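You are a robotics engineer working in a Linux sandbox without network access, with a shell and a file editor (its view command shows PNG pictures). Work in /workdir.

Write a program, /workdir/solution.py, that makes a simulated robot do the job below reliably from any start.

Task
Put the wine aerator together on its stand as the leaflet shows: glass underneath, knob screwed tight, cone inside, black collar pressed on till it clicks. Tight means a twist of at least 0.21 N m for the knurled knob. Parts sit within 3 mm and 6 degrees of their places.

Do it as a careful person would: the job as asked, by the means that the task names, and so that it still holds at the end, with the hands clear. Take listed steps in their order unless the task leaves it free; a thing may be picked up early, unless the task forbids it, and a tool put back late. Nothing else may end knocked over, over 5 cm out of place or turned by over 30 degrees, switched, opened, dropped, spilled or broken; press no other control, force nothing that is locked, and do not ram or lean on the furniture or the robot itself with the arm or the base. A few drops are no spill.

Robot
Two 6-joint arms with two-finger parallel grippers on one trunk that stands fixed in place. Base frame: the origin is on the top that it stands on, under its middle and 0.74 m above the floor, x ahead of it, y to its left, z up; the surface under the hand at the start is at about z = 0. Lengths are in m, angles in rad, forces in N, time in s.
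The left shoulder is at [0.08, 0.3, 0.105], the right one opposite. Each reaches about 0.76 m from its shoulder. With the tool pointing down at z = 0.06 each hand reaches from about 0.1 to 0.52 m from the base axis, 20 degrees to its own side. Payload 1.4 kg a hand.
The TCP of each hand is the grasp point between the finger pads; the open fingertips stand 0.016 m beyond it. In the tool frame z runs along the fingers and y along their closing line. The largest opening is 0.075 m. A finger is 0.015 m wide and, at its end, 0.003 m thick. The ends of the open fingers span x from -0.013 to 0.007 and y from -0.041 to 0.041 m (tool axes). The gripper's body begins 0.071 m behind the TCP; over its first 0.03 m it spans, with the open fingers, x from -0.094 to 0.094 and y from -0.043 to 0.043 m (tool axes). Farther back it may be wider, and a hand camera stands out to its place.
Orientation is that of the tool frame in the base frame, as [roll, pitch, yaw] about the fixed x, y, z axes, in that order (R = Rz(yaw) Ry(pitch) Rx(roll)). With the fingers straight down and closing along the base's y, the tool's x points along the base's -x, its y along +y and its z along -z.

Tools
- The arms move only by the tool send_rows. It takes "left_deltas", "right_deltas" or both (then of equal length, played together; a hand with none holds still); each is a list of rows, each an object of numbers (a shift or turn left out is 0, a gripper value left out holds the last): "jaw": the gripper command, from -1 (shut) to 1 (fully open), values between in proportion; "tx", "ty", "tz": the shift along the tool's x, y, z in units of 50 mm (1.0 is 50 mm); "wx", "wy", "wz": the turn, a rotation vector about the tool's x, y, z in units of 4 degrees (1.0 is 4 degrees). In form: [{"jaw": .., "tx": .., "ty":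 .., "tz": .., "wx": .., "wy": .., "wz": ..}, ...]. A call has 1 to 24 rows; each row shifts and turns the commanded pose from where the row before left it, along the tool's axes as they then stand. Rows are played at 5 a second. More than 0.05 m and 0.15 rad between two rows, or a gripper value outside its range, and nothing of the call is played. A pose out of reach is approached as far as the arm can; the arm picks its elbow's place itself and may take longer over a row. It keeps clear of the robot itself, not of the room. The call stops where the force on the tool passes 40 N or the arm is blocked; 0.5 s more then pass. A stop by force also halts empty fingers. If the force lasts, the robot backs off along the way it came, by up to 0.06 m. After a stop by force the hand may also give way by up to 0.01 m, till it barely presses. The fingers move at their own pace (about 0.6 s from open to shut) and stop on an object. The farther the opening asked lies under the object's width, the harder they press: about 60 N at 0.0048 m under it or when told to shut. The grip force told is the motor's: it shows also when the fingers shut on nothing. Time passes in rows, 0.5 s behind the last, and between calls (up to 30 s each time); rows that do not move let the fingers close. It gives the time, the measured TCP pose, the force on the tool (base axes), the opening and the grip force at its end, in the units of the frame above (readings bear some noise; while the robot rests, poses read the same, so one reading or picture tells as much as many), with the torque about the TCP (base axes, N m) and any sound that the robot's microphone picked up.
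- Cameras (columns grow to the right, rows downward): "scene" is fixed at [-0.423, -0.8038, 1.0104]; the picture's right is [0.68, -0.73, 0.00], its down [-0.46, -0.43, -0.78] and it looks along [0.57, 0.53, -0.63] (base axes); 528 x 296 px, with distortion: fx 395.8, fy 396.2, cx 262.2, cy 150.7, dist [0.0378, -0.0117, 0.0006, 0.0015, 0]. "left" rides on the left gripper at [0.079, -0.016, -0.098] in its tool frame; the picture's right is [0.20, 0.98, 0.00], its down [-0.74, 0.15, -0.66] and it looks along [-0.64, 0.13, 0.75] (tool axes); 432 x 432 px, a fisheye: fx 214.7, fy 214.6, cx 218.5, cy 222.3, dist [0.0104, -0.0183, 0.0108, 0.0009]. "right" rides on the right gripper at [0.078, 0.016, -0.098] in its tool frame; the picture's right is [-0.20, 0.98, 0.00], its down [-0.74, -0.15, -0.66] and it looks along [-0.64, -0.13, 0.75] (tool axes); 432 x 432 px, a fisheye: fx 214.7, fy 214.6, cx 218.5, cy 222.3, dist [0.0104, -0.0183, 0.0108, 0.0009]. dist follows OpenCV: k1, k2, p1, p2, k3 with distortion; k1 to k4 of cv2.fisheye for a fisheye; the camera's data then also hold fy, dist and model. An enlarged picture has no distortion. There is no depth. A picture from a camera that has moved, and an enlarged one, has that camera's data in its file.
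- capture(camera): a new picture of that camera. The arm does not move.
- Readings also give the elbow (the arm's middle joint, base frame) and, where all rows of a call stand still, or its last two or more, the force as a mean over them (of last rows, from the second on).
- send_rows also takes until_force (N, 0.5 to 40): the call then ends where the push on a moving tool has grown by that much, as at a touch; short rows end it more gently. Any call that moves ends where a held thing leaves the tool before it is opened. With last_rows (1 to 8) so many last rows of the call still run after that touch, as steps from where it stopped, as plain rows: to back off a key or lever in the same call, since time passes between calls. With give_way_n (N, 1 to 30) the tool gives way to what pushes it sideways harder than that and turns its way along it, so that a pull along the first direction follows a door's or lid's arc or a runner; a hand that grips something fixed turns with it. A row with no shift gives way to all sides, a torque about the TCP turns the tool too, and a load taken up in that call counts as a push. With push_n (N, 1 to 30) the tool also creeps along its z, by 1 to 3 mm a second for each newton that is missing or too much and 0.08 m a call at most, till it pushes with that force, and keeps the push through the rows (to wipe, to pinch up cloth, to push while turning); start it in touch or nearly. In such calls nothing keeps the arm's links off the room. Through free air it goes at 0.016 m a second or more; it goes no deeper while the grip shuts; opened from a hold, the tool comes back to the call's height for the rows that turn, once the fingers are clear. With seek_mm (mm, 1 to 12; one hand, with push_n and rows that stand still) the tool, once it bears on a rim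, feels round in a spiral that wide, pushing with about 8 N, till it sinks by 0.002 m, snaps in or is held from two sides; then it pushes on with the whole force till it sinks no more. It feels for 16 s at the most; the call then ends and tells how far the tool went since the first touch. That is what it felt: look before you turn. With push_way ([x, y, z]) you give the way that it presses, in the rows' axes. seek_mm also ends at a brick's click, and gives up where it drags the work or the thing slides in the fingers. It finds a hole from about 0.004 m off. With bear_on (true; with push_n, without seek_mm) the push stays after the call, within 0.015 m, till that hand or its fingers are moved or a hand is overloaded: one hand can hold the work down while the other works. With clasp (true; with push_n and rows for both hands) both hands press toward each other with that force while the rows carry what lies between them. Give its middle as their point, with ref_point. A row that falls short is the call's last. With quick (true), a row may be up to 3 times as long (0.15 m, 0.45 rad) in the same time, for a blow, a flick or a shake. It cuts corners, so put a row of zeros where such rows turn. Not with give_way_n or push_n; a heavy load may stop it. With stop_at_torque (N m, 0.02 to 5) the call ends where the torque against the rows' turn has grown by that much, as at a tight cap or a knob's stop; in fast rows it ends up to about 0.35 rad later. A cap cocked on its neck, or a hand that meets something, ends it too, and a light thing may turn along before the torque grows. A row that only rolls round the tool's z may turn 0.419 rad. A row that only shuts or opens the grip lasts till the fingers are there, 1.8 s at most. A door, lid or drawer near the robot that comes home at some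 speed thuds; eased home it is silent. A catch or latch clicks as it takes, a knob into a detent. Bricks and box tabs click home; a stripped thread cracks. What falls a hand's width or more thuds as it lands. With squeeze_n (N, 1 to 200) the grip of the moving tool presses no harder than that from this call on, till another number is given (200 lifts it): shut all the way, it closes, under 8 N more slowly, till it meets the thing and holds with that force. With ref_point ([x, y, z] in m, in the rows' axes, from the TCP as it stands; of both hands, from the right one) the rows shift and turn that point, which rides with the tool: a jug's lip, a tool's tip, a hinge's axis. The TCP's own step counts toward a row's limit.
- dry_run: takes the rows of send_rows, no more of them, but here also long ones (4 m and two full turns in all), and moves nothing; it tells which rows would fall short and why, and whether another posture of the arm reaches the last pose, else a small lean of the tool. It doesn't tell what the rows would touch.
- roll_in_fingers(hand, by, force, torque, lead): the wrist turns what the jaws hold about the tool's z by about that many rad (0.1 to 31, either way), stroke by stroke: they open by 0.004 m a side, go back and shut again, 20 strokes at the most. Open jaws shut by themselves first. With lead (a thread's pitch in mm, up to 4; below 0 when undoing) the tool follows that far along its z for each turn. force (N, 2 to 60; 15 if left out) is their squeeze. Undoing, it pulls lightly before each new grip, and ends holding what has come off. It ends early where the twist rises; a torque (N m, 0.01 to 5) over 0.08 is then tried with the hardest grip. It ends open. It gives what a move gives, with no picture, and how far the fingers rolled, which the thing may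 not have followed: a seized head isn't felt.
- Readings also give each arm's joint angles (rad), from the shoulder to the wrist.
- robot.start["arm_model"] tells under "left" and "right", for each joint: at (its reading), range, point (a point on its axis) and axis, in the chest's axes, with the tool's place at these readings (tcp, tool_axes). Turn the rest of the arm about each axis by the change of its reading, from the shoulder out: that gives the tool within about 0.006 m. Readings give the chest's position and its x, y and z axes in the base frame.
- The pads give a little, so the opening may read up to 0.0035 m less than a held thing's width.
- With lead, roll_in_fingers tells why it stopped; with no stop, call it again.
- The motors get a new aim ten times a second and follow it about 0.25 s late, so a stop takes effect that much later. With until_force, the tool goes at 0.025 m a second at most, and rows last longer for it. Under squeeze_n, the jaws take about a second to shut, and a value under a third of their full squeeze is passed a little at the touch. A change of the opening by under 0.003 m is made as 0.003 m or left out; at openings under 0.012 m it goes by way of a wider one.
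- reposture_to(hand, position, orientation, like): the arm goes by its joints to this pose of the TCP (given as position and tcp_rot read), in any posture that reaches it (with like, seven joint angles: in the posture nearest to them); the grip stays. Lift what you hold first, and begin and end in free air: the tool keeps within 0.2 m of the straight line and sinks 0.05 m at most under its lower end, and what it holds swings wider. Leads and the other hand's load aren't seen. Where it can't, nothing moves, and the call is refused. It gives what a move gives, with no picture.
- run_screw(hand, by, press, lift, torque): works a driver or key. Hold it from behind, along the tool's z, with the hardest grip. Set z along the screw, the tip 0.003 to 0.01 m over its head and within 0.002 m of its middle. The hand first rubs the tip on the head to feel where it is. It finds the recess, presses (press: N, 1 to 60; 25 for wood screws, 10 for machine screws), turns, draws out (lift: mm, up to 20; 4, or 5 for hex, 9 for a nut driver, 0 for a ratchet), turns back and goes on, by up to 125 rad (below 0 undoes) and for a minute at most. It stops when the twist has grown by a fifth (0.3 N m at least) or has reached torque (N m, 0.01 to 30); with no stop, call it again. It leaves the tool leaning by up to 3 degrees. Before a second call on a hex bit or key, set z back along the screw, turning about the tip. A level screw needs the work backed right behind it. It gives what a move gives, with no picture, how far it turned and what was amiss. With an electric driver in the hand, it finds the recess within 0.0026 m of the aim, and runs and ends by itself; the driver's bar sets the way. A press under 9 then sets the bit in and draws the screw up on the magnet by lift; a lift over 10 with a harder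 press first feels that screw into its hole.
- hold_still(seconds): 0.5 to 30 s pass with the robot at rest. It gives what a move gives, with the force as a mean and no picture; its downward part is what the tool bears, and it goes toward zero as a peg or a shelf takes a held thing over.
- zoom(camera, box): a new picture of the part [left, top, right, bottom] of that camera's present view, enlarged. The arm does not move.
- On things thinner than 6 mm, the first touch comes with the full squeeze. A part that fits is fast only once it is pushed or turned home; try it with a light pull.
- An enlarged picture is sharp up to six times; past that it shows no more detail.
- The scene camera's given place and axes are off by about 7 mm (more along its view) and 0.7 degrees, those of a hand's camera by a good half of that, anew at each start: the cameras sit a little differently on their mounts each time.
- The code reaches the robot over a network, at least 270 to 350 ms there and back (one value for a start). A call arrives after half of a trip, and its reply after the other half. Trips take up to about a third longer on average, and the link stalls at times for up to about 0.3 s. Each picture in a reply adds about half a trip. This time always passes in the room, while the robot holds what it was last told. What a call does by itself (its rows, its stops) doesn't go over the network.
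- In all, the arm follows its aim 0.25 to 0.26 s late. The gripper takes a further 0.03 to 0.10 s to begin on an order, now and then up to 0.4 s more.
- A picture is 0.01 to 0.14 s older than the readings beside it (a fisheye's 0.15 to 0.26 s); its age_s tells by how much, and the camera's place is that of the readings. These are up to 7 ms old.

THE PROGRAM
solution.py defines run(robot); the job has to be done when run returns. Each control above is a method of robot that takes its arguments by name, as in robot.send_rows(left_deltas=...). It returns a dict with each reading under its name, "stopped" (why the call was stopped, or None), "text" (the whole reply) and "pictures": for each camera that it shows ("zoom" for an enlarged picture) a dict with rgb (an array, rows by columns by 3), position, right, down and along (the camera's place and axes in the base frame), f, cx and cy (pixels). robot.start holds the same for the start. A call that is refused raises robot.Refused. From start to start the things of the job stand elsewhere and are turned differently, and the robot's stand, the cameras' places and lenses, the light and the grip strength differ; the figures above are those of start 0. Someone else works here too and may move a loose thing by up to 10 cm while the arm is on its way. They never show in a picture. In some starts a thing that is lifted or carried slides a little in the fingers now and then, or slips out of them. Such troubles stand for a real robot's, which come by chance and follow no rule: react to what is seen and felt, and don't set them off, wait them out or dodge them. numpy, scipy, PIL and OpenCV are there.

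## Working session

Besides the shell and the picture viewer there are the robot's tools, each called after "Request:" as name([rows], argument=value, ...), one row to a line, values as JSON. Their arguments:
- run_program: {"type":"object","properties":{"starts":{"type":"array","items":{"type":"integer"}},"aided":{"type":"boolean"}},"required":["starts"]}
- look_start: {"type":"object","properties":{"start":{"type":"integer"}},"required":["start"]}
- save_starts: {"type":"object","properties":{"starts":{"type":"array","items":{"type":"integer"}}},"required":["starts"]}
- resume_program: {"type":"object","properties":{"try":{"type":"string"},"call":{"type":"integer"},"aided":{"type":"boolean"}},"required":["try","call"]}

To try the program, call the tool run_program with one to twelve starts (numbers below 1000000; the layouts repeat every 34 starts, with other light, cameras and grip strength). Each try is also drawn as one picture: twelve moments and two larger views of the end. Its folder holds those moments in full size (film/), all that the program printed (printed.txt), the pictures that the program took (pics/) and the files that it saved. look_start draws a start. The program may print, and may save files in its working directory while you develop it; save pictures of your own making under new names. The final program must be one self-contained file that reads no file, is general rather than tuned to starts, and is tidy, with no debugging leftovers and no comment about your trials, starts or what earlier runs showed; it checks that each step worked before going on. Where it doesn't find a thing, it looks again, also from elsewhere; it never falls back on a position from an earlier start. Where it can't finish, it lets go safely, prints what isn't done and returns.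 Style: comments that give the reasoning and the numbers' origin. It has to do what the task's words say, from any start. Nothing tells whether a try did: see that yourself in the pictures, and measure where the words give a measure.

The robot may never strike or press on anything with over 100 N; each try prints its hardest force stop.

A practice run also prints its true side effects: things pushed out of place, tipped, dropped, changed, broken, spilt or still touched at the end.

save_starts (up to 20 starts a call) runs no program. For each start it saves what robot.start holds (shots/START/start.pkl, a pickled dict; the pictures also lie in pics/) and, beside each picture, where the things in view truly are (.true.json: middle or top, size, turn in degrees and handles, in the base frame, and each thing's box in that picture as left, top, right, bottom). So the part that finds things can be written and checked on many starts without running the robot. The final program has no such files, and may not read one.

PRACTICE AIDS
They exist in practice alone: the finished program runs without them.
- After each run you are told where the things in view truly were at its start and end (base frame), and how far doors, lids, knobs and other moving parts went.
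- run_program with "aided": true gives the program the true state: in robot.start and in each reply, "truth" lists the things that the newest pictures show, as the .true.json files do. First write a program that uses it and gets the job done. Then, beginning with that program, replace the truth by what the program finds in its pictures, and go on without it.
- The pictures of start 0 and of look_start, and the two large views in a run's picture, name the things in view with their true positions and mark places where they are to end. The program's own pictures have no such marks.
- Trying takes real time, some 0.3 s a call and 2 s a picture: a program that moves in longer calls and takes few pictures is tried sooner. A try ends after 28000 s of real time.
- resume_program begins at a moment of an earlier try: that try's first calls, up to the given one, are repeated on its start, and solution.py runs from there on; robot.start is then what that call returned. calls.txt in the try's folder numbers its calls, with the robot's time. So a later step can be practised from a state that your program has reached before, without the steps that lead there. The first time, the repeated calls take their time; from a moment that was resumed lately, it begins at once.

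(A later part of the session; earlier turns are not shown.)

```bash
cd /workdir && cat src/fit.py src/belief.py
```

```text
def soft_picture(view):
    if not hasattr(view, "soft"):
        a = np.sqrt(view.rgb.astype(np.float32) + 12)
        a = a @ np.float32([[1 / 3, 0.8, 0.4], [1 / 3, 0, -0.8], [1 / 3, -0.8, 0.4]])
        a[..., 0], a[..., 1:] = cv2.GaussianBlur(a[..., 0], (0, 0), 0.7), cv2.GaussianBlur(a[..., 1:], (0, 0), 1.2)
        view.soft = a
        view.gy, view.gx = np.gradient(a, axis=(0, 1))
        view.grain = max(0.012, float(np.percentile(np.linalg.norm(view.gx, axis=2)[view.rgb.max(2) > 25], 50)))
    return view.soft


def outline(view, shape, T, others=(), px=4.0):
    """The edge points of a shape at pose T that the view can see."""
    eye = apply(inv(T), view.T[:3, 3])
    E = shape.edges(eye, px * np.linalg.norm(eye - shape.middle) / view.f[0])
    u = view.project(apply(T, E[:, :3]))
    E = E[(E[:, 6] > 0) & (u > 3).all(1) & (u < view.size - 4).all(1)]
    if not shape.clear:
        E = E[~shape.hides(E[:, :3], eye)]
    for other, To, slack in others:
        if not other.clear:
            back = inv(To)
            E = E[~other.hides(apply(back @ T, E[:, :3]), apply(back, view.T[:3, 3]), slack)]
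    return E


def in_picture(view, T, E):
    P = apply(T, E[:, :3])
    u = view.project(P)
    t = unit(view.project(P + 1e-4 * E[:, 3:6] @ T[:3, :3].T) - u)
    return P, u, t[:, ::-1] * [-1, 1]


def contrast(view, u, n, offsets):
    """How strongly the picture changes across the edge at each offset, from 0 to 1."""
    soft_picture(view)
    at = (u[:, None, None] + offsets[:, None, None] * n[:, None, None] + np.array([-1.5, 0, 1.5])[:, None] * (n[:, ::-1] * [-1, 1])[:, None, None])
    at = at.astype(np.float32).reshape(len(u), -1, 2)
    gx, gy = (cv2.remap(g, at, None, cv2.INTER_LINEAR).reshape(len(u), -1, 3, 3).mean(2) for g in (view.gx, view.gy))
    nx, ny = n[:, 0, None, None], n[:, 1, None, None]
    across, along = np.linalg.norm(gx * nx + gy * ny, axis=2), np.linalg.norm(gx * ny - gy * nx, axis=2)
    return across, np.maximum(across - along, 0) ** 2 / (across ** 2 + (3 * view.grain) ** 2)


def nearest_edges(view, u, n, reach):
    s = np.arange(-reach - 1, reach + 1.01, 0.5)
    g, sure = contrast(view, u, n, s)
    a, b, c = g[:, :-2], g[:, 1:-1], g[:, 2:]
    score = np.where((b >= a) & (b > c), sure[:, 1:-1], 0)
    k = (score * np.exp(-(s[1:-1] / reach) ** 2)).argmax(1)
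    i = np.arange(len(u))
    a, b, c = a[i, k], b[i, k], c[i, k]
    return s[k + 1] + 0.25 * np.clip((a - c) / np.minimum(a - 2 * b + c, -1e-9), -1, 1), score[i, k]


def nudge(T, x, centre):
    R = rot(x[3:])
    return pose(R, centre + x[:3] - R @ centre) @ T


def pixel_slopes(view, P, u, n, origin):
    """By how many pixels each edge point moves across its edge for a shift, and a turn about the origin."""
    J = ((view.project(P + 1e-5 * np.eye(3)[:, None]) - u) * n).sum(-1).T / 1e-5
    return np.c_[J, np.cross(P - origin, J)]


def refine(view, E, T, info, reaches=(4, 3, 2, 1.5, 1.5), T0=None):
    T0 = T if T0 is None else T0
    for reach in reaches:
        P, u, n = in_picture(view, T, E)
        d, w = nearest_edges(view, u, n, reach)
        J, off = pixel_slopes(view, P, u, n, T[:3, 3]), between(T0, T)
        x = np.zeros(6)
        for scale in (reach / 2, reach / 3, reach / 3):
            k = w * E[:, 6] / (1 + ((d - J @ x) / scale) ** 2) ** 2
            H = (J.T * k) @ J / 4
            x = np.linalg.solve(H + info, (J.T * k) @ d / 4 - info @ off)
        T = nudge(T, x, T[:3, 3])
    return T, H, float(k.sum() / E[:, 6].sum())


def edge_maps(view, blur):
    """For twelve directions, how much more like an edge each pixel is than its surroundings."""
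    if not hasattr(view, "maps"):
        soft_picture(view)
        sharp = []
        for a in np.arange(12) * np.pi / 12:
            c, s = np.float32(np.cos(a)), np.float32(np.sin(a))
            smear = np.zeros((7, 7), np.float32)
            for t in np.linspace(-2.4, 2.4, 9):
                smear[int(round(3 + t * c)), int(round(3 - t * s))] += 1 / 9
            across, along = (np.sqrt(cv2.transform(cv2.filter2D(g, -1, smear) ** 2, np.ones((1, 3))))
                             for g in (view.gx * c + view.gy * s, view.gx * s - view.gy * c))
            sharp.append(np.maximum(across - along, 0) ** 2 / (across ** 2 + np.float32(2.5 * view.grain) ** 2))
        view.maps = {0: sharp}
    if blur not in view.maps:
        maps = np.array([cv2.GaussianBlur(m, (0, 0), blur) - 0.7 * cv2.blur(m, (int(6 * blur + 10) | 1,) * 2) for m in view.maps[0]])
        maps[:, [0, -1]] = maps[:, :, [0, -1]] = 0
        view.maps[blur] = maps * np.float32(np.hypot(blur, 1.5) / 2)
    return view.maps[blur]


def edge_scores(view, E, poses, blur):
    """How well an outline lies on the picture's edges at each of many poses."""
    maps, out = edge_maps(view, blur), []
    E = E.astype(np.float32)
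    for i in range(0, len(poses), 500):
        T = (inv(view.T) @ poses[i:i + 500]).astype(np.float32)
        u = view.pixels(apply(T, E[:, :3]))
        t = view.pixels(apply(T, E[:, :3] + 0.001 * E[:, 3:6])) - u
        way = np.rint(np.arctan2(t[..., 0], -t[..., 1]) * (12 / np.pi)).astype(int) % 12
        x, y = (np.clip(u[..., k] + 0.5, 0, view.size[k] - 1).astype(int) for k in (0, 1))
        out.append(maps[way, y, x] @ E[:, 6] / E[:, 6].sum())
    return np.concatenate(out)


def nudged(T, X):
    return pose(rot(X[:, 3:]) @ T[:3, :3], T[:3, 3] + X[:, :3])


def search(view, E, T0, cov, keep=5):
    """Likely poses: draw many, keep the best that differ, and draw round those again on sharper maps."""
    E = E[np.linspace(0, len(E) - 1, min(len(E), 110)).astype(int)]
    J = pixel_slopes(view, *in_picture(view, T0, E), T0[:3, 3])
    metric, info = J.T @ J / len(J), np.linalg.inv(cov)
    rng = np.random.default_rng(0)
    scatter = np.sqrt(np.trace(metric @ cov))
    blur = float(np.clip(2 ** np.round(np.log2(scatter / 3.5)), 1, 16))
    X = rng.multivariate_normal(np.zeros(6), 2 * cov, int(np.clip(600 * scatter, 600, 9000)), check_valid="ignore")
    X[0] = 0
    while True:
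        score = edge_scores(view, E, nudged(T0, X), blur) - 0.0015 * ((X @ info) * X).sum(1)
        best = []
        for _ in range(keep if blur == 1 else 16):
            best.append(X[score.argmax()])
            score[(((X - best[-1]) @ metric) * (X - best[-1])).sum(1) < (1.3 * blur) ** 2] = -9
        if blur == 1:
            return nudged(T0, np.array(best))
        steps = rng.multivariate_normal(np.zeros(6), np.linalg.inv(info + metric / (0.45 * blur) ** 2), 200, check_valid="ignore")
        steps[0] = 0
        X = (np.array(best)[:, None] + steps).reshape(-1, 6)
        blur /= 2


def locate(view, shape, T0, cov, others=()):
    """Fit a shape whose pose is T0 with covariance cov (shift, then turn about its origin)."""
    E = outline(view, shape, T0, others)
    if len(E) < 20:
        return T0, np.zeros((6, 6)), 0.0
    info = np.linalg.inv(cov)
    fits = [refine(view, E, T, info, (4, 3, 2, 1.5), T0) for T in (T0, *search(view, E, T0, cov))]
    T = max(fits, key=lambda fit: fit[2] - 0.002 * between(T0, fit[0]) @ info @ between(T0, fit[0]))[0]
    E = outline(view, shape, T, others, 3.0)
    if len(E) < 20:
        return T0, np.zeros((6, 6)), 0.0
    return refine(view, E, T, info, (3, 2, 1.5, 1.5), T0)


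def fit_floor(view, P, origin):
    """The error that a fit keeps however many edge points it has, from the model's dimensions and the edges' blur."""
    middle = P.mean(0)
    ray = middle - view.T[:3, 3]
    far, size = np.linalg.norm(ray), np.sqrt(((P - middle) ** 2).sum(1).mean())
    side = 0.00012 + 0.25 * far / view.f[0]
    cov = np.diag([side ** 2] * 3 + [(0.7 * side / size) ** 2] * 3)
    cov[:3, :3] += np.outer(ray, ray) * (0.5 * side / size) ** 2
    A = about(origin - middle)
    return A @ cov @ A.T

def spread(mm, degrees):
    """A covariance of shifts and turns from their standard deviations, one or three of each."""
    return np.diag(np.r_[np.broadcast_to(mm, 3) / 1000, np.radians(np.broadcast_to(degrees, 3))] ** 2)


class Belief:
    """One Kalman filter over all that is uncertain: the cameras' mounts, the arms' joints and the things.

    Each frame has a pose in its parent (None is the table) and six error states; an arm has six for its
    joints' offsets and six for their play. As all share one covariance, an error that is common to a held
    part and its seat drops out of the move between them."""

    def __init__(self):
        names = ["scene camera", *SHAPES] + [hand + kind for hand in SIDE for kind in (" camera", " offset", " play")]
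        self.slot = {name: slice(6 * i, 6 * i + 6) for i, name in enumerate(names)}
        self.P = np.zeros((6 * len(names),) * 2)
        self.parent, self.local, self.joints = {}, {}, {}
        self.error = {hand + kind: np.zeros(6) for hand in SIDE for kind in (" offset", " play")}
        for hand in SIDE:
            self.loosen(hand + " offset", np.diag([0.03] * 5 + [0.05]) ** 2)
            self.loosen(hand + " play", np.eye(6) * PLAY ** 2)

    def loosen(self, name, cov):
        self.P[self.slot[name], self.slot[name]] += cov

    def put(self, name, parent, T, cov):
        self.parent[name], self.local[name] = parent, T
        self.P[self.slot[name]] = self.P[:, self.slot[name]] = 0
        self.loosen(name, cov)

    def forget(self, name):
        self.parent.pop(name, None)
        self.local.pop(name, None)

    def correction(self, hand):
        return self.error[hand + " offset"] + self.error[hand + " play"]

    def frame(self, name):
        """A frame's pose, and the twists by which it moves with each state."""
        if name is None or name in SIDE:
            J = np.zeros((6, len(self.P)))
            if name is None:
                return np.eye(4), J
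            q = self.joints[name] + self.correction(name)
            J[:, self.slot[name + " offset"]] = J[:, self.slot[name + " play"]] = joint_twists(name, q)
            return fk(name, q), J
        T, J = self.frame(self.parent[name])
        T = T @ self.local[name]
        J[:, self.slot[name]] += own_twists(T)
        return T, J

    def pose(self, name):
        return self.frame(name)[0]

    def seen_from(self, name, other):
        """A frame's pose, and its shift and turn against another frame for each state."""
        T, J = self.frame(name)
        return T, about(T[:3, 3]) @ (J - self.frame(other)[1])

    def doubt(self, name, other):
        D = self.seen_from(name, other)[1]
        return D @ self.P @ D.T

    def hand_over(self, name, parent, cov):
        """Let a frame ride on another parent from now on."""
        (T, J), (Tp, Jp) = self.frame(name), self.frame(parent)
        F = np.eye(len(self.P))
        F[self.slot[name]] = np.linalg.solve(own_twists(T), J - Jp)
        self.P = F @ self.P @ F.T
        self.parent[name], self.local[name] = parent, inv(Tp) @ T
        self.loosen(name, cov)

    def moved(self, hand, q):
        """Take new joint readings. The play is drawn anew as a joint turns; sag makes the offsets drift."""
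        travel = abs(q - self.joints.get(hand, q))
        self.joints[hand] = q
        s, keep = self.slot[hand + " play"], np.exp(-np.maximum(travel - 0.001, 0) / 0.08)
        self.error[hand + " play"] *= keep
        self.P[s] *= keep[:, None]
        self.P[:, s] *= keep
        self.loosen(hand + " play", np.diag(1 - keep ** 2) * PLAY ** 2)
        self.loosen(hand + " offset", np.eye(6) * DRIFT ** 2 * min(np.linalg.norm(travel), 1))

    def learn(self, D, H, g):
        """Take a measurement of D x in information form: its cost is x' D' H D x / 2 - g' D x."""
        K = self.P @ D.T @ np.linalg.inv(np.eye(len(H)) + H @ D @ self.P @ D.T)
        x = K @ g
        self.P -= K @ H @ D @ self.P
        self.P = (self.P + self.P.T) / 2
        for name, s in self.slot.items():
            if name in self.error:
                self.error[name] += x[s]
            elif name in self.local:
                self.local[name] = self.local[name] @ pose(rot(x[s][3:]), x[s][:3])
```

```bash
cd /workdir && cat src/rig.py src/job.py
```

```text
class Trouble(Exception):
    """A step did not go as planned; the job takes stock and goes on from what it then sees."""


class Rig:
    """The robot's arms and cameras, tied to the belief."""

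    def __init__(self, robot):
        self.robot, self.belief, self.opening = robot, Belief(), {}
        self.planner = Planner(self.belief, self.opening)
        self.read(robot.start)
        self.aim = {hand: read_pose(robot.start, hand) for hand in SIDE}
        self.lens = {camera: View(picture) for camera, picture in robot.start["pictures"].items()}
        T = self.lens["scene"].T
        self.belief.put("scene camera", None, T, spread(np.array([7, 7, 14]), 0.7))
        for hand in SIDE:
            self.belief.put(hand + " camera", hand, MOUNT[hand], spread(3.5, 0.35))

    def read(self, reply):
        self.reply = reply
        for hand in SIDE:
            q, finer = read_joints(reply, hand), ik(hand, read_pose(reply, hand))[0]
            self.belief.moved(hand, finer if abs(finer - q).max() < 0.02 else q)
            self.opening[hand] = reply[hand + "_gripper_width"]

    def held(self, hand):
        return next((name for name in PARTS if self.belief.parent.get(name) == hand), None)

    # ---- moving

    def send(self, hand, rows, **options):
        for i in range(0, len(rows), 24):
            self.read(self.robot.send_rows(**{hand + "_deltas": rows[i:i + 24]}, **options))
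            if self.reply["stopped"]:
                self.aim[hand] = read_pose(self.reply, hand)
                raise Trouble(f"the {hand} arm stopped: {self.reply['stopped']}")

    def play(self, hand, Q):
        """Command these joint readings one after the other, as rows of at most 0.035 m and 0.12 rad."""
        rows = []
        for goal in fk(hand, Q):
            for T in line(self.aim[hand], goal, 0.035, 0.12):
                D = inv(self.aim[hand]) @ T
                steps = np.r_[D[:3, 3] / 0.05, rotvec(D[:3, :3]) / np.radians(4)]
                rows.append(dict(zip(("tx", "ty", "tz", "wx", "wy", "wz"), steps.tolist())))
                self.aim[hand] = T
        self.send(hand, rows)

    def jaws(self, hand, opening, squeeze=200):
        self.send(hand, [{"jaw": float(np.clip(opening / 0.0375 - 1, -1, 1))}], squeeze_n=squeeze)

    def shaken(self, hand, Q, swing=0.9):
        """Joint waypoints with a tremble that lifts the joints' friction, dying away at the last one."""
        reach = np.linalg.norm(fk(hand, Q[-1])[:2, 3] - [0.06, 0.3 * SIDE[hand]])
        band = np.array([0.005, 0.002 + 0.031 * reach, -0.0115, 0.012, 0.010, 0.0085])
        size = np.r_[np.full(len(Q) - 1, swing), np.linspace(1.85, 0.4, 12), 0]
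        Q = np.vstack([Q, np.tile(Q[-1], (12, 1))])
        return Q + (size * (-1) ** np.arange(len(Q)))[:, None] * band

    def anchor(self, hand):
        """At rest in free air the tool hangs where its command puts it, so the reading tells the command's sag."""
        now = read_pose(self.reply, hand)
        d = between(self.aim[hand], now)
        self.aim[hand] = nudge(self.aim[hand], d * (0.4 if np.linalg.norm(d[:3]) < 0.002 else 0.8), self.aim[hand][:3, 3])

    def ease(self, hand, T, step=0.008, free=True, bias=0):
        """Go straight to a true tool pose, to about half a millimetre."""
        q = np.clip(self.planner.solve(hand, T)[0], Q_LOW + 0.02, Q_HIGH - 0.02)
        if np.linalg.norm(between(fk(hand, q + self.belief.correction(hand)), T)[:3]) > 0.02:
            raise Trouble(f"a pose is out of the {hand} arm's reach")
        self.play(hand, self.shaken(hand, ik(hand, line(self.aim[hand], fk(hand, q + bias), step, 0.05))[0]))
        if free:
            self.anchor(hand)

    def travel(self, hand, q):
        """Go round everything to these joint readings."""
        name = self.held(hand)
        load = None if name is None else balls((apply(self.belief.local[name], SHAPES[name].skin), 3, 4))
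        way = self.planner.path(hand, self.belief.joints[hand], q, self.opening[hand], load)
        if way is None:
            raise Trouble(f"the {hand} arm finds no free path")
        Q = []
        for a, b in zip(way, way[1:]):
            tips = fk(hand, np.linspace(a, b, 9))[:, :3, 3]
            n = int(max(np.linalg.norm(np.diff(tips, axis=0), axis=1).sum() / 0.022, abs(b - a).max() / 0.07)) + 2
            u = np.linspace(0, 1, n + 1)[1:, None]
            Q += [*(a + (b - a) * (u - 0.6 * np.sin(2 * np.pi * u) / (2 * np.pi))), b]
        self.play(hand, np.vstack([Q, self.shaken(hand, q[None])]))
        self.anchor(hand)

    # ---- looking

    def blank(self, camera):
        """The camera's view as it is believed to stand, without a new picture."""
        view = copy.copy(self.lens[camera])
        view.T = self.belief.pose(camera + " camera")
        view.camera = camera
        return view

    def picture(self, camera, P=None):
        """A new picture, enlarged so that it just holds the points P if they are given."""
        view = self.blank(camera)
        box = None if P is None else view.box(P)
        if box is None:
            picture = self.robot.capture(camera=camera)["pictures"][camera]
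        else:
            picture = self.robot.zoom(camera=camera, box=box)["pictures"]["zoom"]
        new = View(picture)
        new.T, new.camera = view.T, camera
        return new

    def screens(self, camera, name):
        """What may hide a thing from a camera: shape, pose and slack."""
        b = self.belief
        found = [(SHAPES[other], b.pose(other), -0.0003) for other in SHAPES if other in b.local and other != name]
        rough = [MAST_BALLS[:, :4], *(foot[:, :4] for foot in FOOT_BALLS.values())]
        for hand in SIDE:
            found.append((gripper(round(self.opening[hand] * 1000)), b.pose(hand), 0.0006 if hand == camera else 0.002))
            if hand != camera:
                centres, radii, _ = arm_balls(hand, b.joints[hand] + b.correction(hand), self.opening[hand])
                rough.append(np.c_[centres, radii][radii > 0.015])
        rough = np.vstack(rough)
        return found + [(Balls(rough[:, :3], rough[:, 3]), np.eye(4), 0.0)]

    def measure(self, view, name, shape=None):
        """Fit a thing in a picture and, if the fit is good and agrees with the belief, learn from it."""
        frame = view.camera + " camera"
        view.T = self.belief.pose(frame)
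        T0, D = self.belief.seen_from(name, frame)
        screens = self.screens(view.camera, name) if shape is None else ()
        shape = shape or SHAPES[name]
        E = outline(view, shape, T0, screens)
        if len(E) < 25:
            return None
        floor = fit_floor(view, apply(T0, E[:, :3]), T0[:3, 3]) * (5 if name == "glass" else 1)
        cov = D @ self.belief.P @ D.T + floor + spread(0.3, 0.3)
        T, H, quality = locate(view, shape, T0, cov, screens)
        x, info = between(T0, T), np.linalg.inv(cov)
        self.note(view, name, T0, T, quality, x @ info @ x, len(E))
        if quality < GOOD_FIT or x @ info @ x > 30:
            return False
        soften = np.linalg.inv(np.eye(6) + H @ floor)
        self.belief.learn(D, soften @ H, soften @ (H + info) @ x)
        return True

    def note(self, *a):
        pass

    def look(self, camera, names, P=None):
        """Measure things in one picture of the points P, or of the first thing as a whole."""
        view = self.blank(camera)
        T = self.belief.pose(names[0])
        if P is None:
            E = outline(view, SHAPES[names[0]], T, self.screens(camera, names[0]), 2.0 if camera in SIDE else 0.7)
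            if len(E) < 12:
                return dict.fromkeys(names)
            P = apply(T, E[:, :3])
        doubt = self.belief.doubt(names[0], camera + " camera")[:3, :3]
        margin = 0.005 + 2.5 * np.sqrt(np.trace(doubt) / 2)
        view = self.picture(camera, (P[:, None] + margin * np.vstack([np.eye(3), -np.eye(3)])).reshape(-1, 3))
        return {name: self.measure(view, name) for name in names}

    def find_fingers(self, hand):
        """The open fingers in a hand's picture tell how its camera sits on the mount."""
        shape = gripper(round(self.opening[hand] * 1000), True)
        view = self.blank(hand)
        self.measure(view, hand, shape)

def seat_of(name):
    return shift(*np.array(STEPS[name].seat) / 1000)


def ring(T, radius, low, high):
    return apply(T, [(x * radius, y * radius, z) for x, y in ((1, 0), (-1, 0), (0, 1), (0, -1)) for z in (low, high)])


class Job(Rig):

    def rest_pose(self, hand):
        return np.array([0.0, -0.15, 1.25, 1.2, 0, 0])

    def make_room(self, hand):
        other = OTHER[hand]
        if abs(self.belief.joints[other] - self.rest_pose(other)).max() > 0.1:
            self.travel(other, self.rest_pose(other))

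    def pick(self, name, grip, spin, level, rise):
        hand, b = grip.hand, self.belief

        def tool():
            return b.pose(name) @ spin @ grip.tool

        self.jaws(hand, grip.opening)
        self.travel(hand, self.planner.solve(hand, backed(tool(), STAND_OFF, level))[0])
        b.loosen(name, play_of(name, np.array([2, 2, 0]), np.array([0, 0, 2])))
        if not self.look(hand, [name])[name]:
            raise Trouble(f"the {name} is not where it was")
        self.ease(hand, backed(tool(), 0.04, level))
        self.look(hand, [name])
        self.ease(hand, tool())
        for _ in range(3):
            if self.look(hand, [name])[name] is False:
                self.ease(hand, backed(b.pose(hand), STAND_OFF, level))
                raise Trouble(f"the {name} is not between the fingers")
            if np.linalg.norm(between(b.pose(hand), tool())[:3]) < 0.0013:
                break
            self.ease(hand, tool())
        self.jaws(hand, 0, STEPS[name].squeeze)
        if not -0.005 < self.opening[hand] - grip.width < 0.003:
            raise Trouble(f"the fingers shut to {self.opening[hand]:.4f} m on the {name}")
        b.put(name, hand, inv(grip.tool), play_of(name, 1.3, 2.0))
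        self.ease(hand, raised(b.pose(hand), rise))
        if self.look(hand, [name])[name] is False:
            raise Trouble(f"the {name} is not in the hand")

    def line_up(self, name, hand, goal, height):
        """Bring the held part to hang that high over its seat, by what the hand's camera sees of both."""
        b, step = self.belief, STEPS[name]
        for _ in range(4):
            self.ease(hand, goal(height) @ inv(b.local[name]))
            radius = min(SHAPES[name].high[1] + 0.008, 0.04)
            seen = self.look(hand, [step.on, name], ring(goal(step.depth / 1000), radius, -0.02, 0.03))
            off = between(b.pose(name), goal(height))
            self.say("line up", name, seen, (off[:3] * 1000).round(1), np.degrees(off[3:]).round(1))
            if np.linalg.norm(off[:2]) < 0.001 and np.linalg.norm(off[3:]) < 0.015:
                return

    def bring(self, name, grip, spin):
        hand, b, step = grip.hand, self.belief, STEPS[name]
        depth = step.depth / 1000

        def goal(height):
            return b.pose(step.on) @ seat_of(name) @ shift(z=height) @ spin

        self.travel(hand, self.planner.solve(hand, goal(depth + HOVER) @ inv(b.local[name]))[0])
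        b.loosen("base", spread(np.array([1, 1, 0]), np.array([0, 0, 0.7])))
        b.loosen(name, play_of(name, 1, 1.5))
        for thing in dict.fromkeys(("base", step.on, name)):
            if self.look(hand, [thing])[thing] is False:
                raise Trouble(f"the {thing} is not where it was")
        self.look("scene", [step.on, name])
        self.line_up(name, hand, goal, depth + 0.004)
        return goal

    def insert(self, name, grip, goal):
        hand, b, step = grip.hand, self.belief, STEPS[name]
        depth = step.depth / 1000
        heights = [depth - 0.004, *np.arange(depth - 0.016, 0.004, -0.014), -0.003]
        for height in heights:
            self.ease(hand, goal(height) @ inv(b.local[name]), 0.002, free=False)
            off = between(goal(height), b.pose(name))
            self.say("down", name, round(height * 1000, 1), (off[:3] * 1000).round(1), np.degrees(off[3:]).round(1))
            if off[2] > 0.0025 and height > 0:
                break
        b.loosen(name, play_of(name, 0.5, 1))
        self.look(hand, [name, step.on])
        off = between(goal(0), b.pose(name))
        self.say("end", name, (off[:3] * 1000).round(1), np.degrees(off[3:]).round(1))
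        return off[2]

    def let_go(self, name, grip, level):
        hand, b, step = grip.hand, self.belief, STEPS[name]
        self.ease(hand, b.pose(hand), free=False)
        self.jaws(hand, grip.parting)
        b.put(name, step.on, seat_of(name), play_of(name, np.array([0.7, 0.7, 2]), np.array([1, 1, 2.5])))
        self.ease(hand, backed(b.pose(hand), STAND_OFF, level))
        seen = self.look(hand, [name, step.on])
        off = between(seat_of(name), b.local[name])
        self.say("left", name, seen, (off[:3] * 1000).round(1), np.degrees(off[3:]).round(1))

    def choose(self, name):
        b, p, step = self.belief, self.planner, STEPS[name]
        here, there, things = b.pose(name), b.pose(step.on) @ seat_of(name), p.things([name])
        plans = []
        for grip in grips(name, here[2, 2] < 0.7):
            take = p.visit(name, grip, here, 0.03, things, grip.opening)
            if np.isfinite(take[0]):
                give = p.visit(name, grip, there, step.depth / 1000 + HOVER, things, grip.parting)
                plans.append((grip.cost + take[0] + give[0], grip, take[1:], give[1:]))
        return min(plans, key=lambda plan: plan[0], default=(np.inf, None, None, None))

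    def say(self, *a):
        pass
```

```bash
cd /workdir && cat t9.py dev.py lay.py mk.sh exp/util.py exp/harness.py exp/e8.py; ls exp runs
```

```text
from dev import *
import lay,time,sys
def world(s,jiggle=None):
    T=lay.truth(s)
    for k in (s+34,s-34):
        if 0<=k<40: T={**lay.truth(k),**T}
    r=pickle.load(open(f'shots/{s}/start.pkl','rb'))
    b=Belief()
    for h in SIDE: b.joints[h]=read_joints(r,h)
    for n,t in T.items(): b.put(n,None,truth_pose(t,n),spread(0,0))
    if s==13: b.put('sieve',None,shift(.40,-.35),spread(0,0))
    if s==25: b.put('body',None,shift(.35,-.32),spread(0,0))
    return b
def lean(g): return np.degrees(np.arctan2(np.cross(g.tool[:3,1],g.tool[:3,2])[2],-g.tool[2,2]))*-1
def simulate(s,verbose=False):
    b=world(s); op={'left':.075,'right':.075}; p=Planner(b,op); o=[]; t0=time.time(); p.map_room()
    def go(h,q,name=None,tag=''):
        load=None if name is None else balls((apply(b.local[name],SHAPES[name].skin),3,4))
        if p.path(h,b.joints[h],q,op[h],load) is None: o.append('NOPATH'+tag)
        b.joints[h]=q
    for h in SIDE: p.choose_rest(h)
    o.append('rest %d/%d'%tuple(np.degrees(p.rest[h][0]).round() for h in SIDE))
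    def room(h):
        if abs(b.joints[OTHER[h]]-p.rest[OTHER[h]]).max()>.1: go(OTHER[h],p.rest[OTHER[h]],tag='rest')
    for name,st in STEPS.items():
        for k in range(3):
            plan=p.plan(name)
            if plan is None: o.append('FAIL '+name); break
            take,spot,give=plan; g=take.grip; h=g.hand; room(h); op[h]=g.opening
            T=b.pose(name)@take.spin@g.tool; go(h,p.solve(h,moved_by(T,take.way))[0],tag='take')
            b.joints[h]=p.solve(h,moved_by(T,.03*UP))[0]; op[h]=g.width; b.put(name,h,inv(g.tool),spread(0,0))
            G=(b.pose(st.on)@seat_of(name) if spot is None else spot); T=G@give.spin@g.tool
            go(h,p.solve(h,moved_by(T,UP*(st.depth/1000+HOVER if spot is None else .03)))[0],name,'give')
            b.put(name,None,G,spread(0,0)); b.joints[h]=p.solve(h,moved_by(T,give.way))[0]; op[h]=g.parting
            o.append('%s%s%+d%s %.1f'%('' if spot is None else '~',h[0],lean(g),'' if name!='arm' else 'bmr'[int(round(g.width*1000))!=34 and 1+(g.width>.04)],p.last))
            if spot is None: break
        b.put(name,st.on,seat_of(name),spread(0,0))
        if name=='knob':
            v=p.strokes()
            if v is None: o.append('NOSTROKE')
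            else:
                h=v.grip.hand; room(h); o.append('(%s%+d %d %.1f)'%(h[0],lean(v.grip),2*np.degrees(v.half),v.cost)); op[h]=v.grip.opening
                go(h,p.solve(h,moved_by(b.pose(name)@v.spin@v.grip.tool,v.way))[0],tag='knob')
    for h in SIDE: room(h)
    print('%2d'%s,' | '.join(o),'%.0fs'%(time.time()-t0),flush=True)
if __name__=='__main__':
  for s in [int(a) for a in sys.argv[1:]] or range(34): simulate(s)
import sys,pickle,os
from sheet import sheet
def load(*names):
    for n in names: exec(compile(open(f'/workdir/{n}.py').read(),f'/workdir/{n}.py','exec'),globals())
load('src/kin','src/cam','exp/util')
def rect(v,T,xr,yr,ppm=5,grid=10,gamma=0.7):
    """picture of the plane z=0 of frame T, x right, y up, in mm"""
    xs=np.arange(xr[0],xr[1],1/ppm); ys=np.arange(yr[1],yr[0],-1/ppm)
    X,Y=np.meshgrid(xs,ys); u=v.project(apply(T,np.stack([X,Y,0*X],-1).reshape(-1,3)/1000)).reshape(X.shape+(2,)).astype(np.float32)
    im=cv2.remap(v.rgb,u[...,0],u[...,1],cv2.INTER_CUBIC); im=(255*(im/255)**gamma).astype(np.uint8); o=im.copy()
    for x in range(int(np.ceil(xr[0]/grid))*grid,int(xr[1]),grid):
        c=int(round((x-xr[0])*ppm)); o[:,c]=(0,255,255); cv2.putText(im,str(x),(c+2,12),0,0.4,(0,0,255),1); cv2.putText(o,str(x),(c+2,12),0,0.4,(0,0,255),1)
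    for y in range(int(np.ceil(yr[0]/grid+1e-6))*grid,int(yr[1]),grid):
        c=int(round((yr[1]-y)*ppm)); o[c]=(0,255,255); cv2.putText(im,str(y),(0,c-2),0,0.4,(0,0,255),1); cv2.putText(o,str(y),(0,c-2),0,0.4,(0,0,255),1)
    return cv2.addWeighted(im,0.7,o,0.3,0)
load('src/shape','src/parts','src/body','src/spec','src/fit','src/belief','src/plan','src/rig','src/job')
def truth_pose(t,name):
    s=SHAPES[name]; R=turn(2,np.radians(t['yaw']))
    if name=='column' and t['tilt']>45: R=R@turn(1,-np.pi/2)
    return pose(p=t['centre'])@R@pose(p=-s.middle)
def overlay(v,items,k=2,gamma=0.7,others=()):
    im=cv2.resize((255*(v.rgb/255)**gamma).astype(np.uint8),None,fx=k,fy=k,interpolation=cv2.INTER_CUBIC)
    for i,(s,T) in enumerate(items):
        E=outline(v,s,T,others,3.0); u=(v.project(apply(T,E[:,:3]))+0.5)*k-0.5
        for p in u: cv2.circle(im,(int(p[0]*16),int(p[1]*16)),12,[(0,255,0),(255,0,255),(0,255,255),(255,128,0)][i%4],-1,cv2.LINE_AA,4)
    return im
def cam_cov(v,T,pos=0.004,ang=0.05):
    # uncertainty of a thing's pose that follows from the camera's
    d=T[:3,3]-v.T[:3,3]; A=np.eye(6); A[:3,3:]=-np.cross(np.eye(3),d)
    return A@np.diag([pos**2]*3+[ang**2]*3)@A.T
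import json, numpy as np, pickle
short={'slate base':'base','drip dish':'dish','small tasting glass':'glass','square column':'column','wooden arm':'arm','knurled knob':'knob','aerator body':'body','spreader cone':'cone','pouring collar':'collar','sediment sieve':'sieve','wine aerator leaflet':'leaflet'}
def truth(s):
    T={}
    for c in ('scene','left','right'):
        for t in json.load(open(f'/workdir/shots/{s}/pics/000_{c}.true.json'))['things']:
            T[short.get(t['name'],t['name'])]=t
    return T
if __name__=='__main__':
  print('   ',' '.join(f'{k:8s}' for k in short.values()))
  for s in range(40):
    T=truth(s)
    o=[]
    for k in short.values():
        if k not in T: o.append('  --    '); continue
        c=np.array(T[k]['centre'][:2])
        o.append('%3d/%3d '%(100*np.linalg.norm(c-[.06,.3]),100*np.linalg.norm(c-[.06,-.3])))
    b=T['base']
    print('%2d '%s,' '.join(o),b['centre'][:2],b['yaw'],[k for k in T if k not in short.values()],[k for k in T if T[k]['tilt']!=0 and k!='column'], {k:T[k]['size'] for k in T if T[k]['size']!=truth(0)[k]['size']})
#!/bin/bash
# usage: mk.sh [exp files...]  -> solution.py (core + dev files)
cat src/{kin,cam,shape,parts,body,spec,fit,belief,plan,rig,job}.py "$@" > solution.py
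np.set_printoptions(precision=4,suppress=True,linewidth=170)
def err(A,B):
    return np.r_[1000*(B[:3,3]-A[:3,3]),np.degrees(rotvec(B[:3,:3]@A[:3,:3].T))].round(1)
SHORT={'slate base':'base','drip dish':'dish','small tasting glass':'glass','square column':'column','wooden arm':'arm','knurled knob':'knob','aerator body':'body','spreader cone':'cone','pouring collar':'collar','sediment sieve':'sieve','wine aerator leaflet':'leaflet'}
def tru(r): return {SHORT.get(t['name'],t['name']):t for t in r.get('truth') or []}
def truth_pose(t,name):
    s=SHAPES[name]; R=turn(2,np.radians(t['yaw']))
    if name=='column' and t['tilt']>45: R=R@turn(1,-np.pi/2)
    return pose(p=t['centre'])@R@pose(p=-s.middle)
import pickle,time,traceback,os
class Spy:
    """counts calls, keeps the last truth"""
    def __init__(s,robot): s.robot=robot; s.start=robot.start; s.Refused=robot.Refused; s.n=0; s.truth=tru(robot.start); s.clock=robot.start['clock']
    def __getattr__(s,k):
        f=getattr(s.robot,k)
        def g(**a):
            s.n+=1; r=f(**a); s.truth.update(tru(r)); s.clock=r.get('clock',s.clock); s.last=r
            if k=='send_rows':
                extra=[l for l in r['text'].split('\n') if not l.startswith(('left_','right_','clock','chest','left joints allow','right joints allow'))]
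                if extra: print('   TEXT',s.n,' | '.join(extra)[:400])
            return r
        return g
def dev(base):
  class Dev(base):
    fits=[]
    def say(s,*a): print('%3d %4.0fs cpu%4.0f'%(s.robot.n,s.robot.clock,time.process_time()),*a,flush=True)
    def note(s,view,name,T0,T,q,m,n):
        t=s.robot.truth.get(name); e=''
        if t: e=(1000*(apply(T,SHAPES[name].middle)-t['centre'])).round(0)
        print('      fit%d %s %s q=%.2f m=%.1f n=%d move'%(len(s.fits),view.camera,name,q,m,n),err(T0,T),'vs truth',e)
        im=cv2.imencode('.png',view.rgb)[1]
        s.fits.append(dict(im=im,view={k:getattr(view,k) for k in ('T','f','c','model','dist','size','camera')},name=name,T0=T0,T=T,q=q,m=m,call=s.robot.n,truth=dict(s.robot.truth),
            things={k:s.belief.pose(k) for k in SHAPES if k in s.belief.local},parent=dict(s.belief.parent),hands={h:(s.belief.pose(h),s.opening[h],s.belief.joints[h]+s.belief.correction(h)) for h in SIDE}))
    def dump(s): pickle.dump(s.fits,open('fits.pkl','wb'))
    def checkpoint(s,tag,**extra):
        d=dict(belief=s.belief.__dict__,aim=s.aim,lens={k:{a:getattr(v,a) for a in ('rgb','T','f','c','model','dist','size')} for k,v in s.lens.items()},extra=extra,
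               more={k:v for k,v in s.__dict__.items() if k in ('rest','room','done')})
        pickle.dump(d,open('ck_%s.pkl'%tag,'wb')); s.say('CHECKPOINT',tag)
  return Dev
def restore(cls,robot,path):
    d=pickle.load(open(path,'rb')); s=cls.__new__(cls); s.robot=robot; s.belief=Belief(); s.belief.__dict__.update(d['belief']); s.opening={}
    s.planner=Planner(s.belief,s.opening); s.aim=d['aim']; s.lens={}; s.__dict__.update(d['more'])
    for k,a in d['lens'].items(): s.lens[k]=View.__new__(View); s.lens[k].__dict__.update(a)
    s.read(robot.start); return s,d['extra']
def from_truth(j):
    for n,t in j.robot.truth.items():
        j.belief.put(n,None,truth_pose(t,n),play_of(n,np.array([8,8,.3]),np.array([.2,.2,3])) if n!='column' else spread(np.array([.3,8,8]),np.array([3,.2,.2])))
def run(robot):
    j=dev(Job)(Spy(robot))
    try:
        from_truth(j)
        for h in SIDE: j.find_fingers(h)
        for n in ('base','column','body','arm','collar','dish'): j.look('scene',[n])
        for h in SIDE:
            v=j.blank(h)
            for n in ('base','arm','body','collar','column','dish'): j.measure(v,n)
        for name in ('dish','glass','column','arm','knob'):
            cost,grip,take,give=j.choose(name); j.say(name,cost,grip.hand,grip.tool[:3,2],take[1],give[1])
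            j.make_room(grip.hand)
            j.pick(name,grip,*take,0.03); j.say('picked',j.opening,err(inv(grip.tool),j.belief.local[name]))
            goal=j.bring(name,grip,give[0])
            if name=='knob': j.checkpoint('knob',grip=grip.__dict__,give=give); break
            j.insert(name,grip,goal)
            j.let_go(name,grip,give[1]); j.checkpoint(name); j.dump()
    except Exception: traceback.print_exc()
    j.dump()
exp:
common.py
e1.py
e10.py
e11.py
e2.py
e3.py
e4.py
e5.py
e6.py
e7.py
e8.py
e9.py
harness.py
util.py

runs:
002_start1
004_start1
005_start10
006_start30
007_start27
008_start30
009_start13
009_start14
009_start22
009_start3
010_start21
010_start27
010_start28
010_start5
011_start3
012_start32
012_start4
012_start8
013_start0
013_start5
014_start0
015_start14
015_start28
016_start13
016_start14
016_start28
017_start14
017_start28
018_start28
019_start28
020_start28
021_start28
022_start28
023_start28
024_start28
025_start28
026_start28
027_start28
```

```bash
cd /workdir && cat sheet.py && python - <<'E'
import cv2,numpy as np
ims=[cv2.resize(cv2.imread(f'shots/{s}/pics/000_scene.png'),None,fx=1.5,fy=1.5,interpolation=cv2.INTER_CUBIC) for s in (0,1,9,29,12,18)]
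print([i.shape for i in ims])
H=max(i.shape[0] for i in ims);W=max(i.shape[1] for i in ims)
ims=[cv2.copyMakeBorder(i,0,H-i.shape[0],0,W-i.shape[1],0) for i in ims]
cv2.imwrite('tmp/a.png',np.vstack([np.hstack(ims[i:i+2]) for i in (0,2,4)]))
E
python lay.py | cut -c1-130
```

```text
import sys,pickle,cv2,numpy as np
def sheet(ims,out,cols=4,size=400,gain=None,labels=None):
    o=[]
    for i,im in enumerate(ims):
        im=im.astype(np.float32)
        if gain: im=255*(im/255)**gain
        s=size/im.shape[1]; im=cv2.resize(im,None,fx=s,fy=s,interpolation=cv2.INTER_AREA if s<1 else cv2.INTER_CUBIC)
        im=np.clip(im,0,255).astype(np.uint8)[:,:,::-1].copy()
        if labels: cv2.putText(im,str(labels[i]),(3,14),0,0.45,(0,255,255),1)
        o.append(im)
    rows=[]
    for i in range(0,len(o),cols):
        r=o[i:i+cols]; H=max(a.shape[0] for a in r)
        r=[np.pad(a,((0,H-a.shape[0]),(0,size-a.shape[1]),(0,0))) for a in r]+[np.zeros((H,size,3),np.uint8)]*(cols-len(r))
        rows.append(np.hstack(r))
    cv2.imwrite(out,np.vstack(rows))
[(444, 792, 3), (444, 792, 3), (444, 792, 3), (444, 792, 3), (444, 792, 3), (444, 792, 3)]
    base     dish     glass    column   arm      knob     body     cone     collar   sieve    leaflet 
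 0   40/ 43   21/ 64   62/ 31   19/ 45   39/ 25   13/ 48   48/ 19   70/ 51   82/ 38   51/ 33   51/ 79  [0.355, 0.024] -62.0 [] [] 
 1   54/ 17   38/ 21   95/ 62   31/ 31   28/ 39   46/ 33   62/ 43   54/ 34   53/ 51   72/ 49   32/ 67  [0.216, -0.221] 55.0 [] [] 
 2   44/ 43   33/ 66   37/ 32   24/ 61   17/ 43   38/ 58   76/ 36   55/ 31   60/ 10   68/ 40   56/ 82  [0.379, -0.008] -113.0 [] [
 3   28/ 35   34/ 55   67/ 30   20/ 61   31/ 67   52/ 21   46/ 31   60/ 23   49/ 40   73/ 19   58/ 80  [0.175, 0.039] -90.0 [] [] 
 4   35/ 30   37/ 65   39/ 45   12/ 52   20/ 56   36/ 52   60/ 39   53/ 26   48/ 37   71/ 52   57/ 82  [0.199, -0.025] -18.0 [] []
 5   40/ 39   32/ 74   71/ 37   20/ 57   16/ 44   29/ 31   48/ 26   76/ 34   52/ 34   55/ 15   52/ 81  [0.319, -0.006] -1.0 [] [] 
 6   38/ 31   32/ 47   54/ 18   20/ 62   47/ 48   32/ 57   78/ 25   53/ 30   74/ 44   56/ 37   57/ 77  [0.238, -0.046] -167.0 [] [
 7   42/ 32   49/ 52   60/ 30   26/ 47   31/ 54   24/ 37   75/ 45   56/ 17   77/ 22   63/ 43   62/ 71  [0.281, -0.061] 147.0 [] []
 8   35/ 38   40/ 83   48/ 49   19/ 66   37/ 68   42/ 61   60/ 49   54/ 12   55/ 39   64/ 37   56/ 89  [0.275, 0.017] -70.0 [] [] 
 9   61/ 26   65/ 40   53/ 10   29/ 40   29/ 31   47/ 52   68/ 11   91/ 33   46/ 35   78/ 31   67/ 65  [0.322, -0.259] 84.0 [] [] 
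10   27/ 42   53/ 78   52/ 32   20/ 62   37/ 64   45/ 58   43/ 31   48/ 13   44/ 43   41/ 23   67/ 66  [0.232, 0.084] 140.0 [] [] 
11   49/ 34   30/ 69   72/ 32   23/ 48   25/ 35   43/ 55   76/ 18   74/ 22   41/ 21   67/ 42   61/ 68  [0.346, -0.102] 82.0 [] [] 
12   29/ 53   49/100   35/ 37   28/ 83   31/ 76   16/ 76   19/ 60   41/ 21   18/ 69   10/ 57   64/106  [0.327, 0.168] 1.0 [] [] {}
13   38/ 42   14/ 45   65/ 40   17/ 57   29/ 67   27/ 35   55/ 33   61/ 19   74/ 38    --      49/ 73  [0.331, 0.032] -40.0 [] [] 
14   46/ 33   37/ 63   61/ 17   31/ 33   36/ 48   29/ 64   73/ 30   64/ 33   77/ 22   43/ 18   59/ 69  [0.324, -0.088] -173.0 [] [
15   46/ 30   37/ 54   55/ 38   24/ 51   21/ 40   31/ 33   62/ 14   62/ 32   45/ 18   61/ 50   52/ 71  [0.295, -0.1] -90.0 [] [] {
16   37/ 40   39/ 78   60/ 46   23/ 68   16/ 45   29/ 59   56/ 31   31/ 31   47/ 54   63/ 22   57/ 84  [0.308, 0.02] -1.0 [] [] {}
17   41/ 24   55/ 38   46/ 50   35/ 44   16/ 43   30/ 57   84/ 39   78/ 19   67/ 37   61/ 21   57/ 74  [0.193, -0.09] -4.0 [] [] {
18   87/ 44   73/ 17   37/ 44   82/ 32   85/ 27   62/ 29   64/ 39   30/ 39   53/ 11   39/ 28   90/ 32  [0.475, -0.467] 89.0 [] [] 
19   56/ 24   50/ 41   79/ 28   35/ 38   43/ 17   26/ 57   68/ 16   82/ 23   82/ 44   64/ 43   55/ 69  [0.288, -0.212] -81.0 [] []
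20   41/ 26   34/ 54   56/ 18   24/ 46   21/ 41   47/ 48   57/ 45   61/ 34   73/ 47   71/ 31   56/ 75  [0.22, -0.088] 27.0 [] [] {
21   37/ 39   17/ 45   52/ 43   18/ 60   34/ 60   34/ 27   44/ 18   66/ 49   67/ 15   72/ 32   53/ 82  [0.301, 0.012] 81.0 [] [] {
22   33/ 34   35/ 55   54/ 23   21/ 61   56/ 54   20/ 46   57/ 36   43/ 46   62/ 21   62/ 46   54/ 79  [0.221, 0.003] 132.0 [] [] 
23   50/ 34   37/ 57   91/ 41   27/ 50   16/ 46   33/ 28   70/ 26   64/ 19   43/ 17   71/ 47   58/ 65  [0.348, -0.109] -90.0 [] []
24   38/ 51   26/ 74   47/ 23   11/ 53   32/ 31   21/ 48   61/ 19   55/ 31   49/ 39   77/ 25   57/ 83  [0.386, 0.097] 176.0 [] [] 
25   39/ 43   27/ 76   35/ 70   44/ 63   49/ 84   54/ 49    --      21/ 46   24/ 62   45/ 20   74/ 89  [0.347, 0.026] -88.0 [] [] 
26   45/ 34   32/ 64   76/ 50   25/ 50   17/ 43   41/ 53   45/ 19   85/ 31   65/ 35   77/ 32   50/ 74  [0.319, -0.078] 103.0 [] []
27   38/ 39   35/ 66   67/ 38   20/ 56   27/ 61   13/ 51   39/ 22   61/ 40   52/ 19   69/ 18   57/ 76  [0.308, 0.001] 52.0 [] [] {
28   40/ 44   20/ 46   74/ 18   25/ 60   36/ 70   35/ 28   64/ 33   62/ 45   55/ 20   62/ 14   56/ 78  [0.362, 0.028] -68.0 [] [] 
29   23/ 46   16/ 75   37/ 65   20/ 73   35/ 79   47/ 61   56/ 41   40/ 20   41/ 31   38/ 50   59/ 98  [0.225, 0.139] 35.0 [] [] {
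30   45/ 24   31/ 47   52/ 44   26/ 41   35/ 67   42/ 61   52/ 34   66/ 38   43/ 39   78/ 31   62/ 68  [0.228, -0.128] -83.0 [] []
31   32/ 31   28/ 59   66/ 19   19/ 48   55/ 40   19/ 41   48/ 19   44/ 35   38/ 46   59/ 24   51/ 76  [0.173, -0.007] 171.0 [] []
32   32/ 43   18/ 42   68/ 35   23/ 62   32/ 85   42/ 59   50/ 31   35/ 28   60/ 16   56/ 38   57/ 88  [0.292, 0.071] 10.0 [] [] {
33   27/ 46   15/ 44   49/ 17   19/ 62   26/ 70   43/ 49   72/ 24   45/ 42   38/ 27   50/ 32   53/ 83  [0.265, 0.113] -12.0 [] [] 
34   40/ 43   21/ 64   62/ 31   19/ 45   39/ 25   13/ 48   48/ 19   70/ 51   82/ 38   51/ 33   51/ 79  [0.355, 0.024] -62.0 [] [] 
35   54/ 17   38/ 21   95/ 62   31/ 31   28/ 39   46/ 33   62/ 43   54/ 34   53/ 51   72/ 49   32/ 67  [0.216, -0.221] 55.0 [] [] 
36   44/ 43   33/ 66   37/ 32   24/ 61   17/ 43   38/ 58   76/ 36   55/ 31   60/ 10   68/ 40   56/ 82  [0.379, -0.008] -113.0 [] [
37   28/ 35   34/ 55   67/ 30   20/ 61   31/ 67   52/ 21   46/ 31   60/ 23   49/ 40   73/ 19   58/ 80  [0.175, 0.039] -90.0 [] [] 
38   35/ 30   37/ 65   39/ 45   12/ 52   20/ 56   36/ 52   60/ 39   53/ 26   48/ 37   71/ 52   57/ 82  [0.199, -0.025] -18.0 [] []
39   40/ 39   32/ 74   71/ 37   20/ 57   16/ 44   29/ 31   48/ 26   76/ 34   52/ 34   55/ 15   52/ 81  [0.319, -0.006] -1.0 [] [] 
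```

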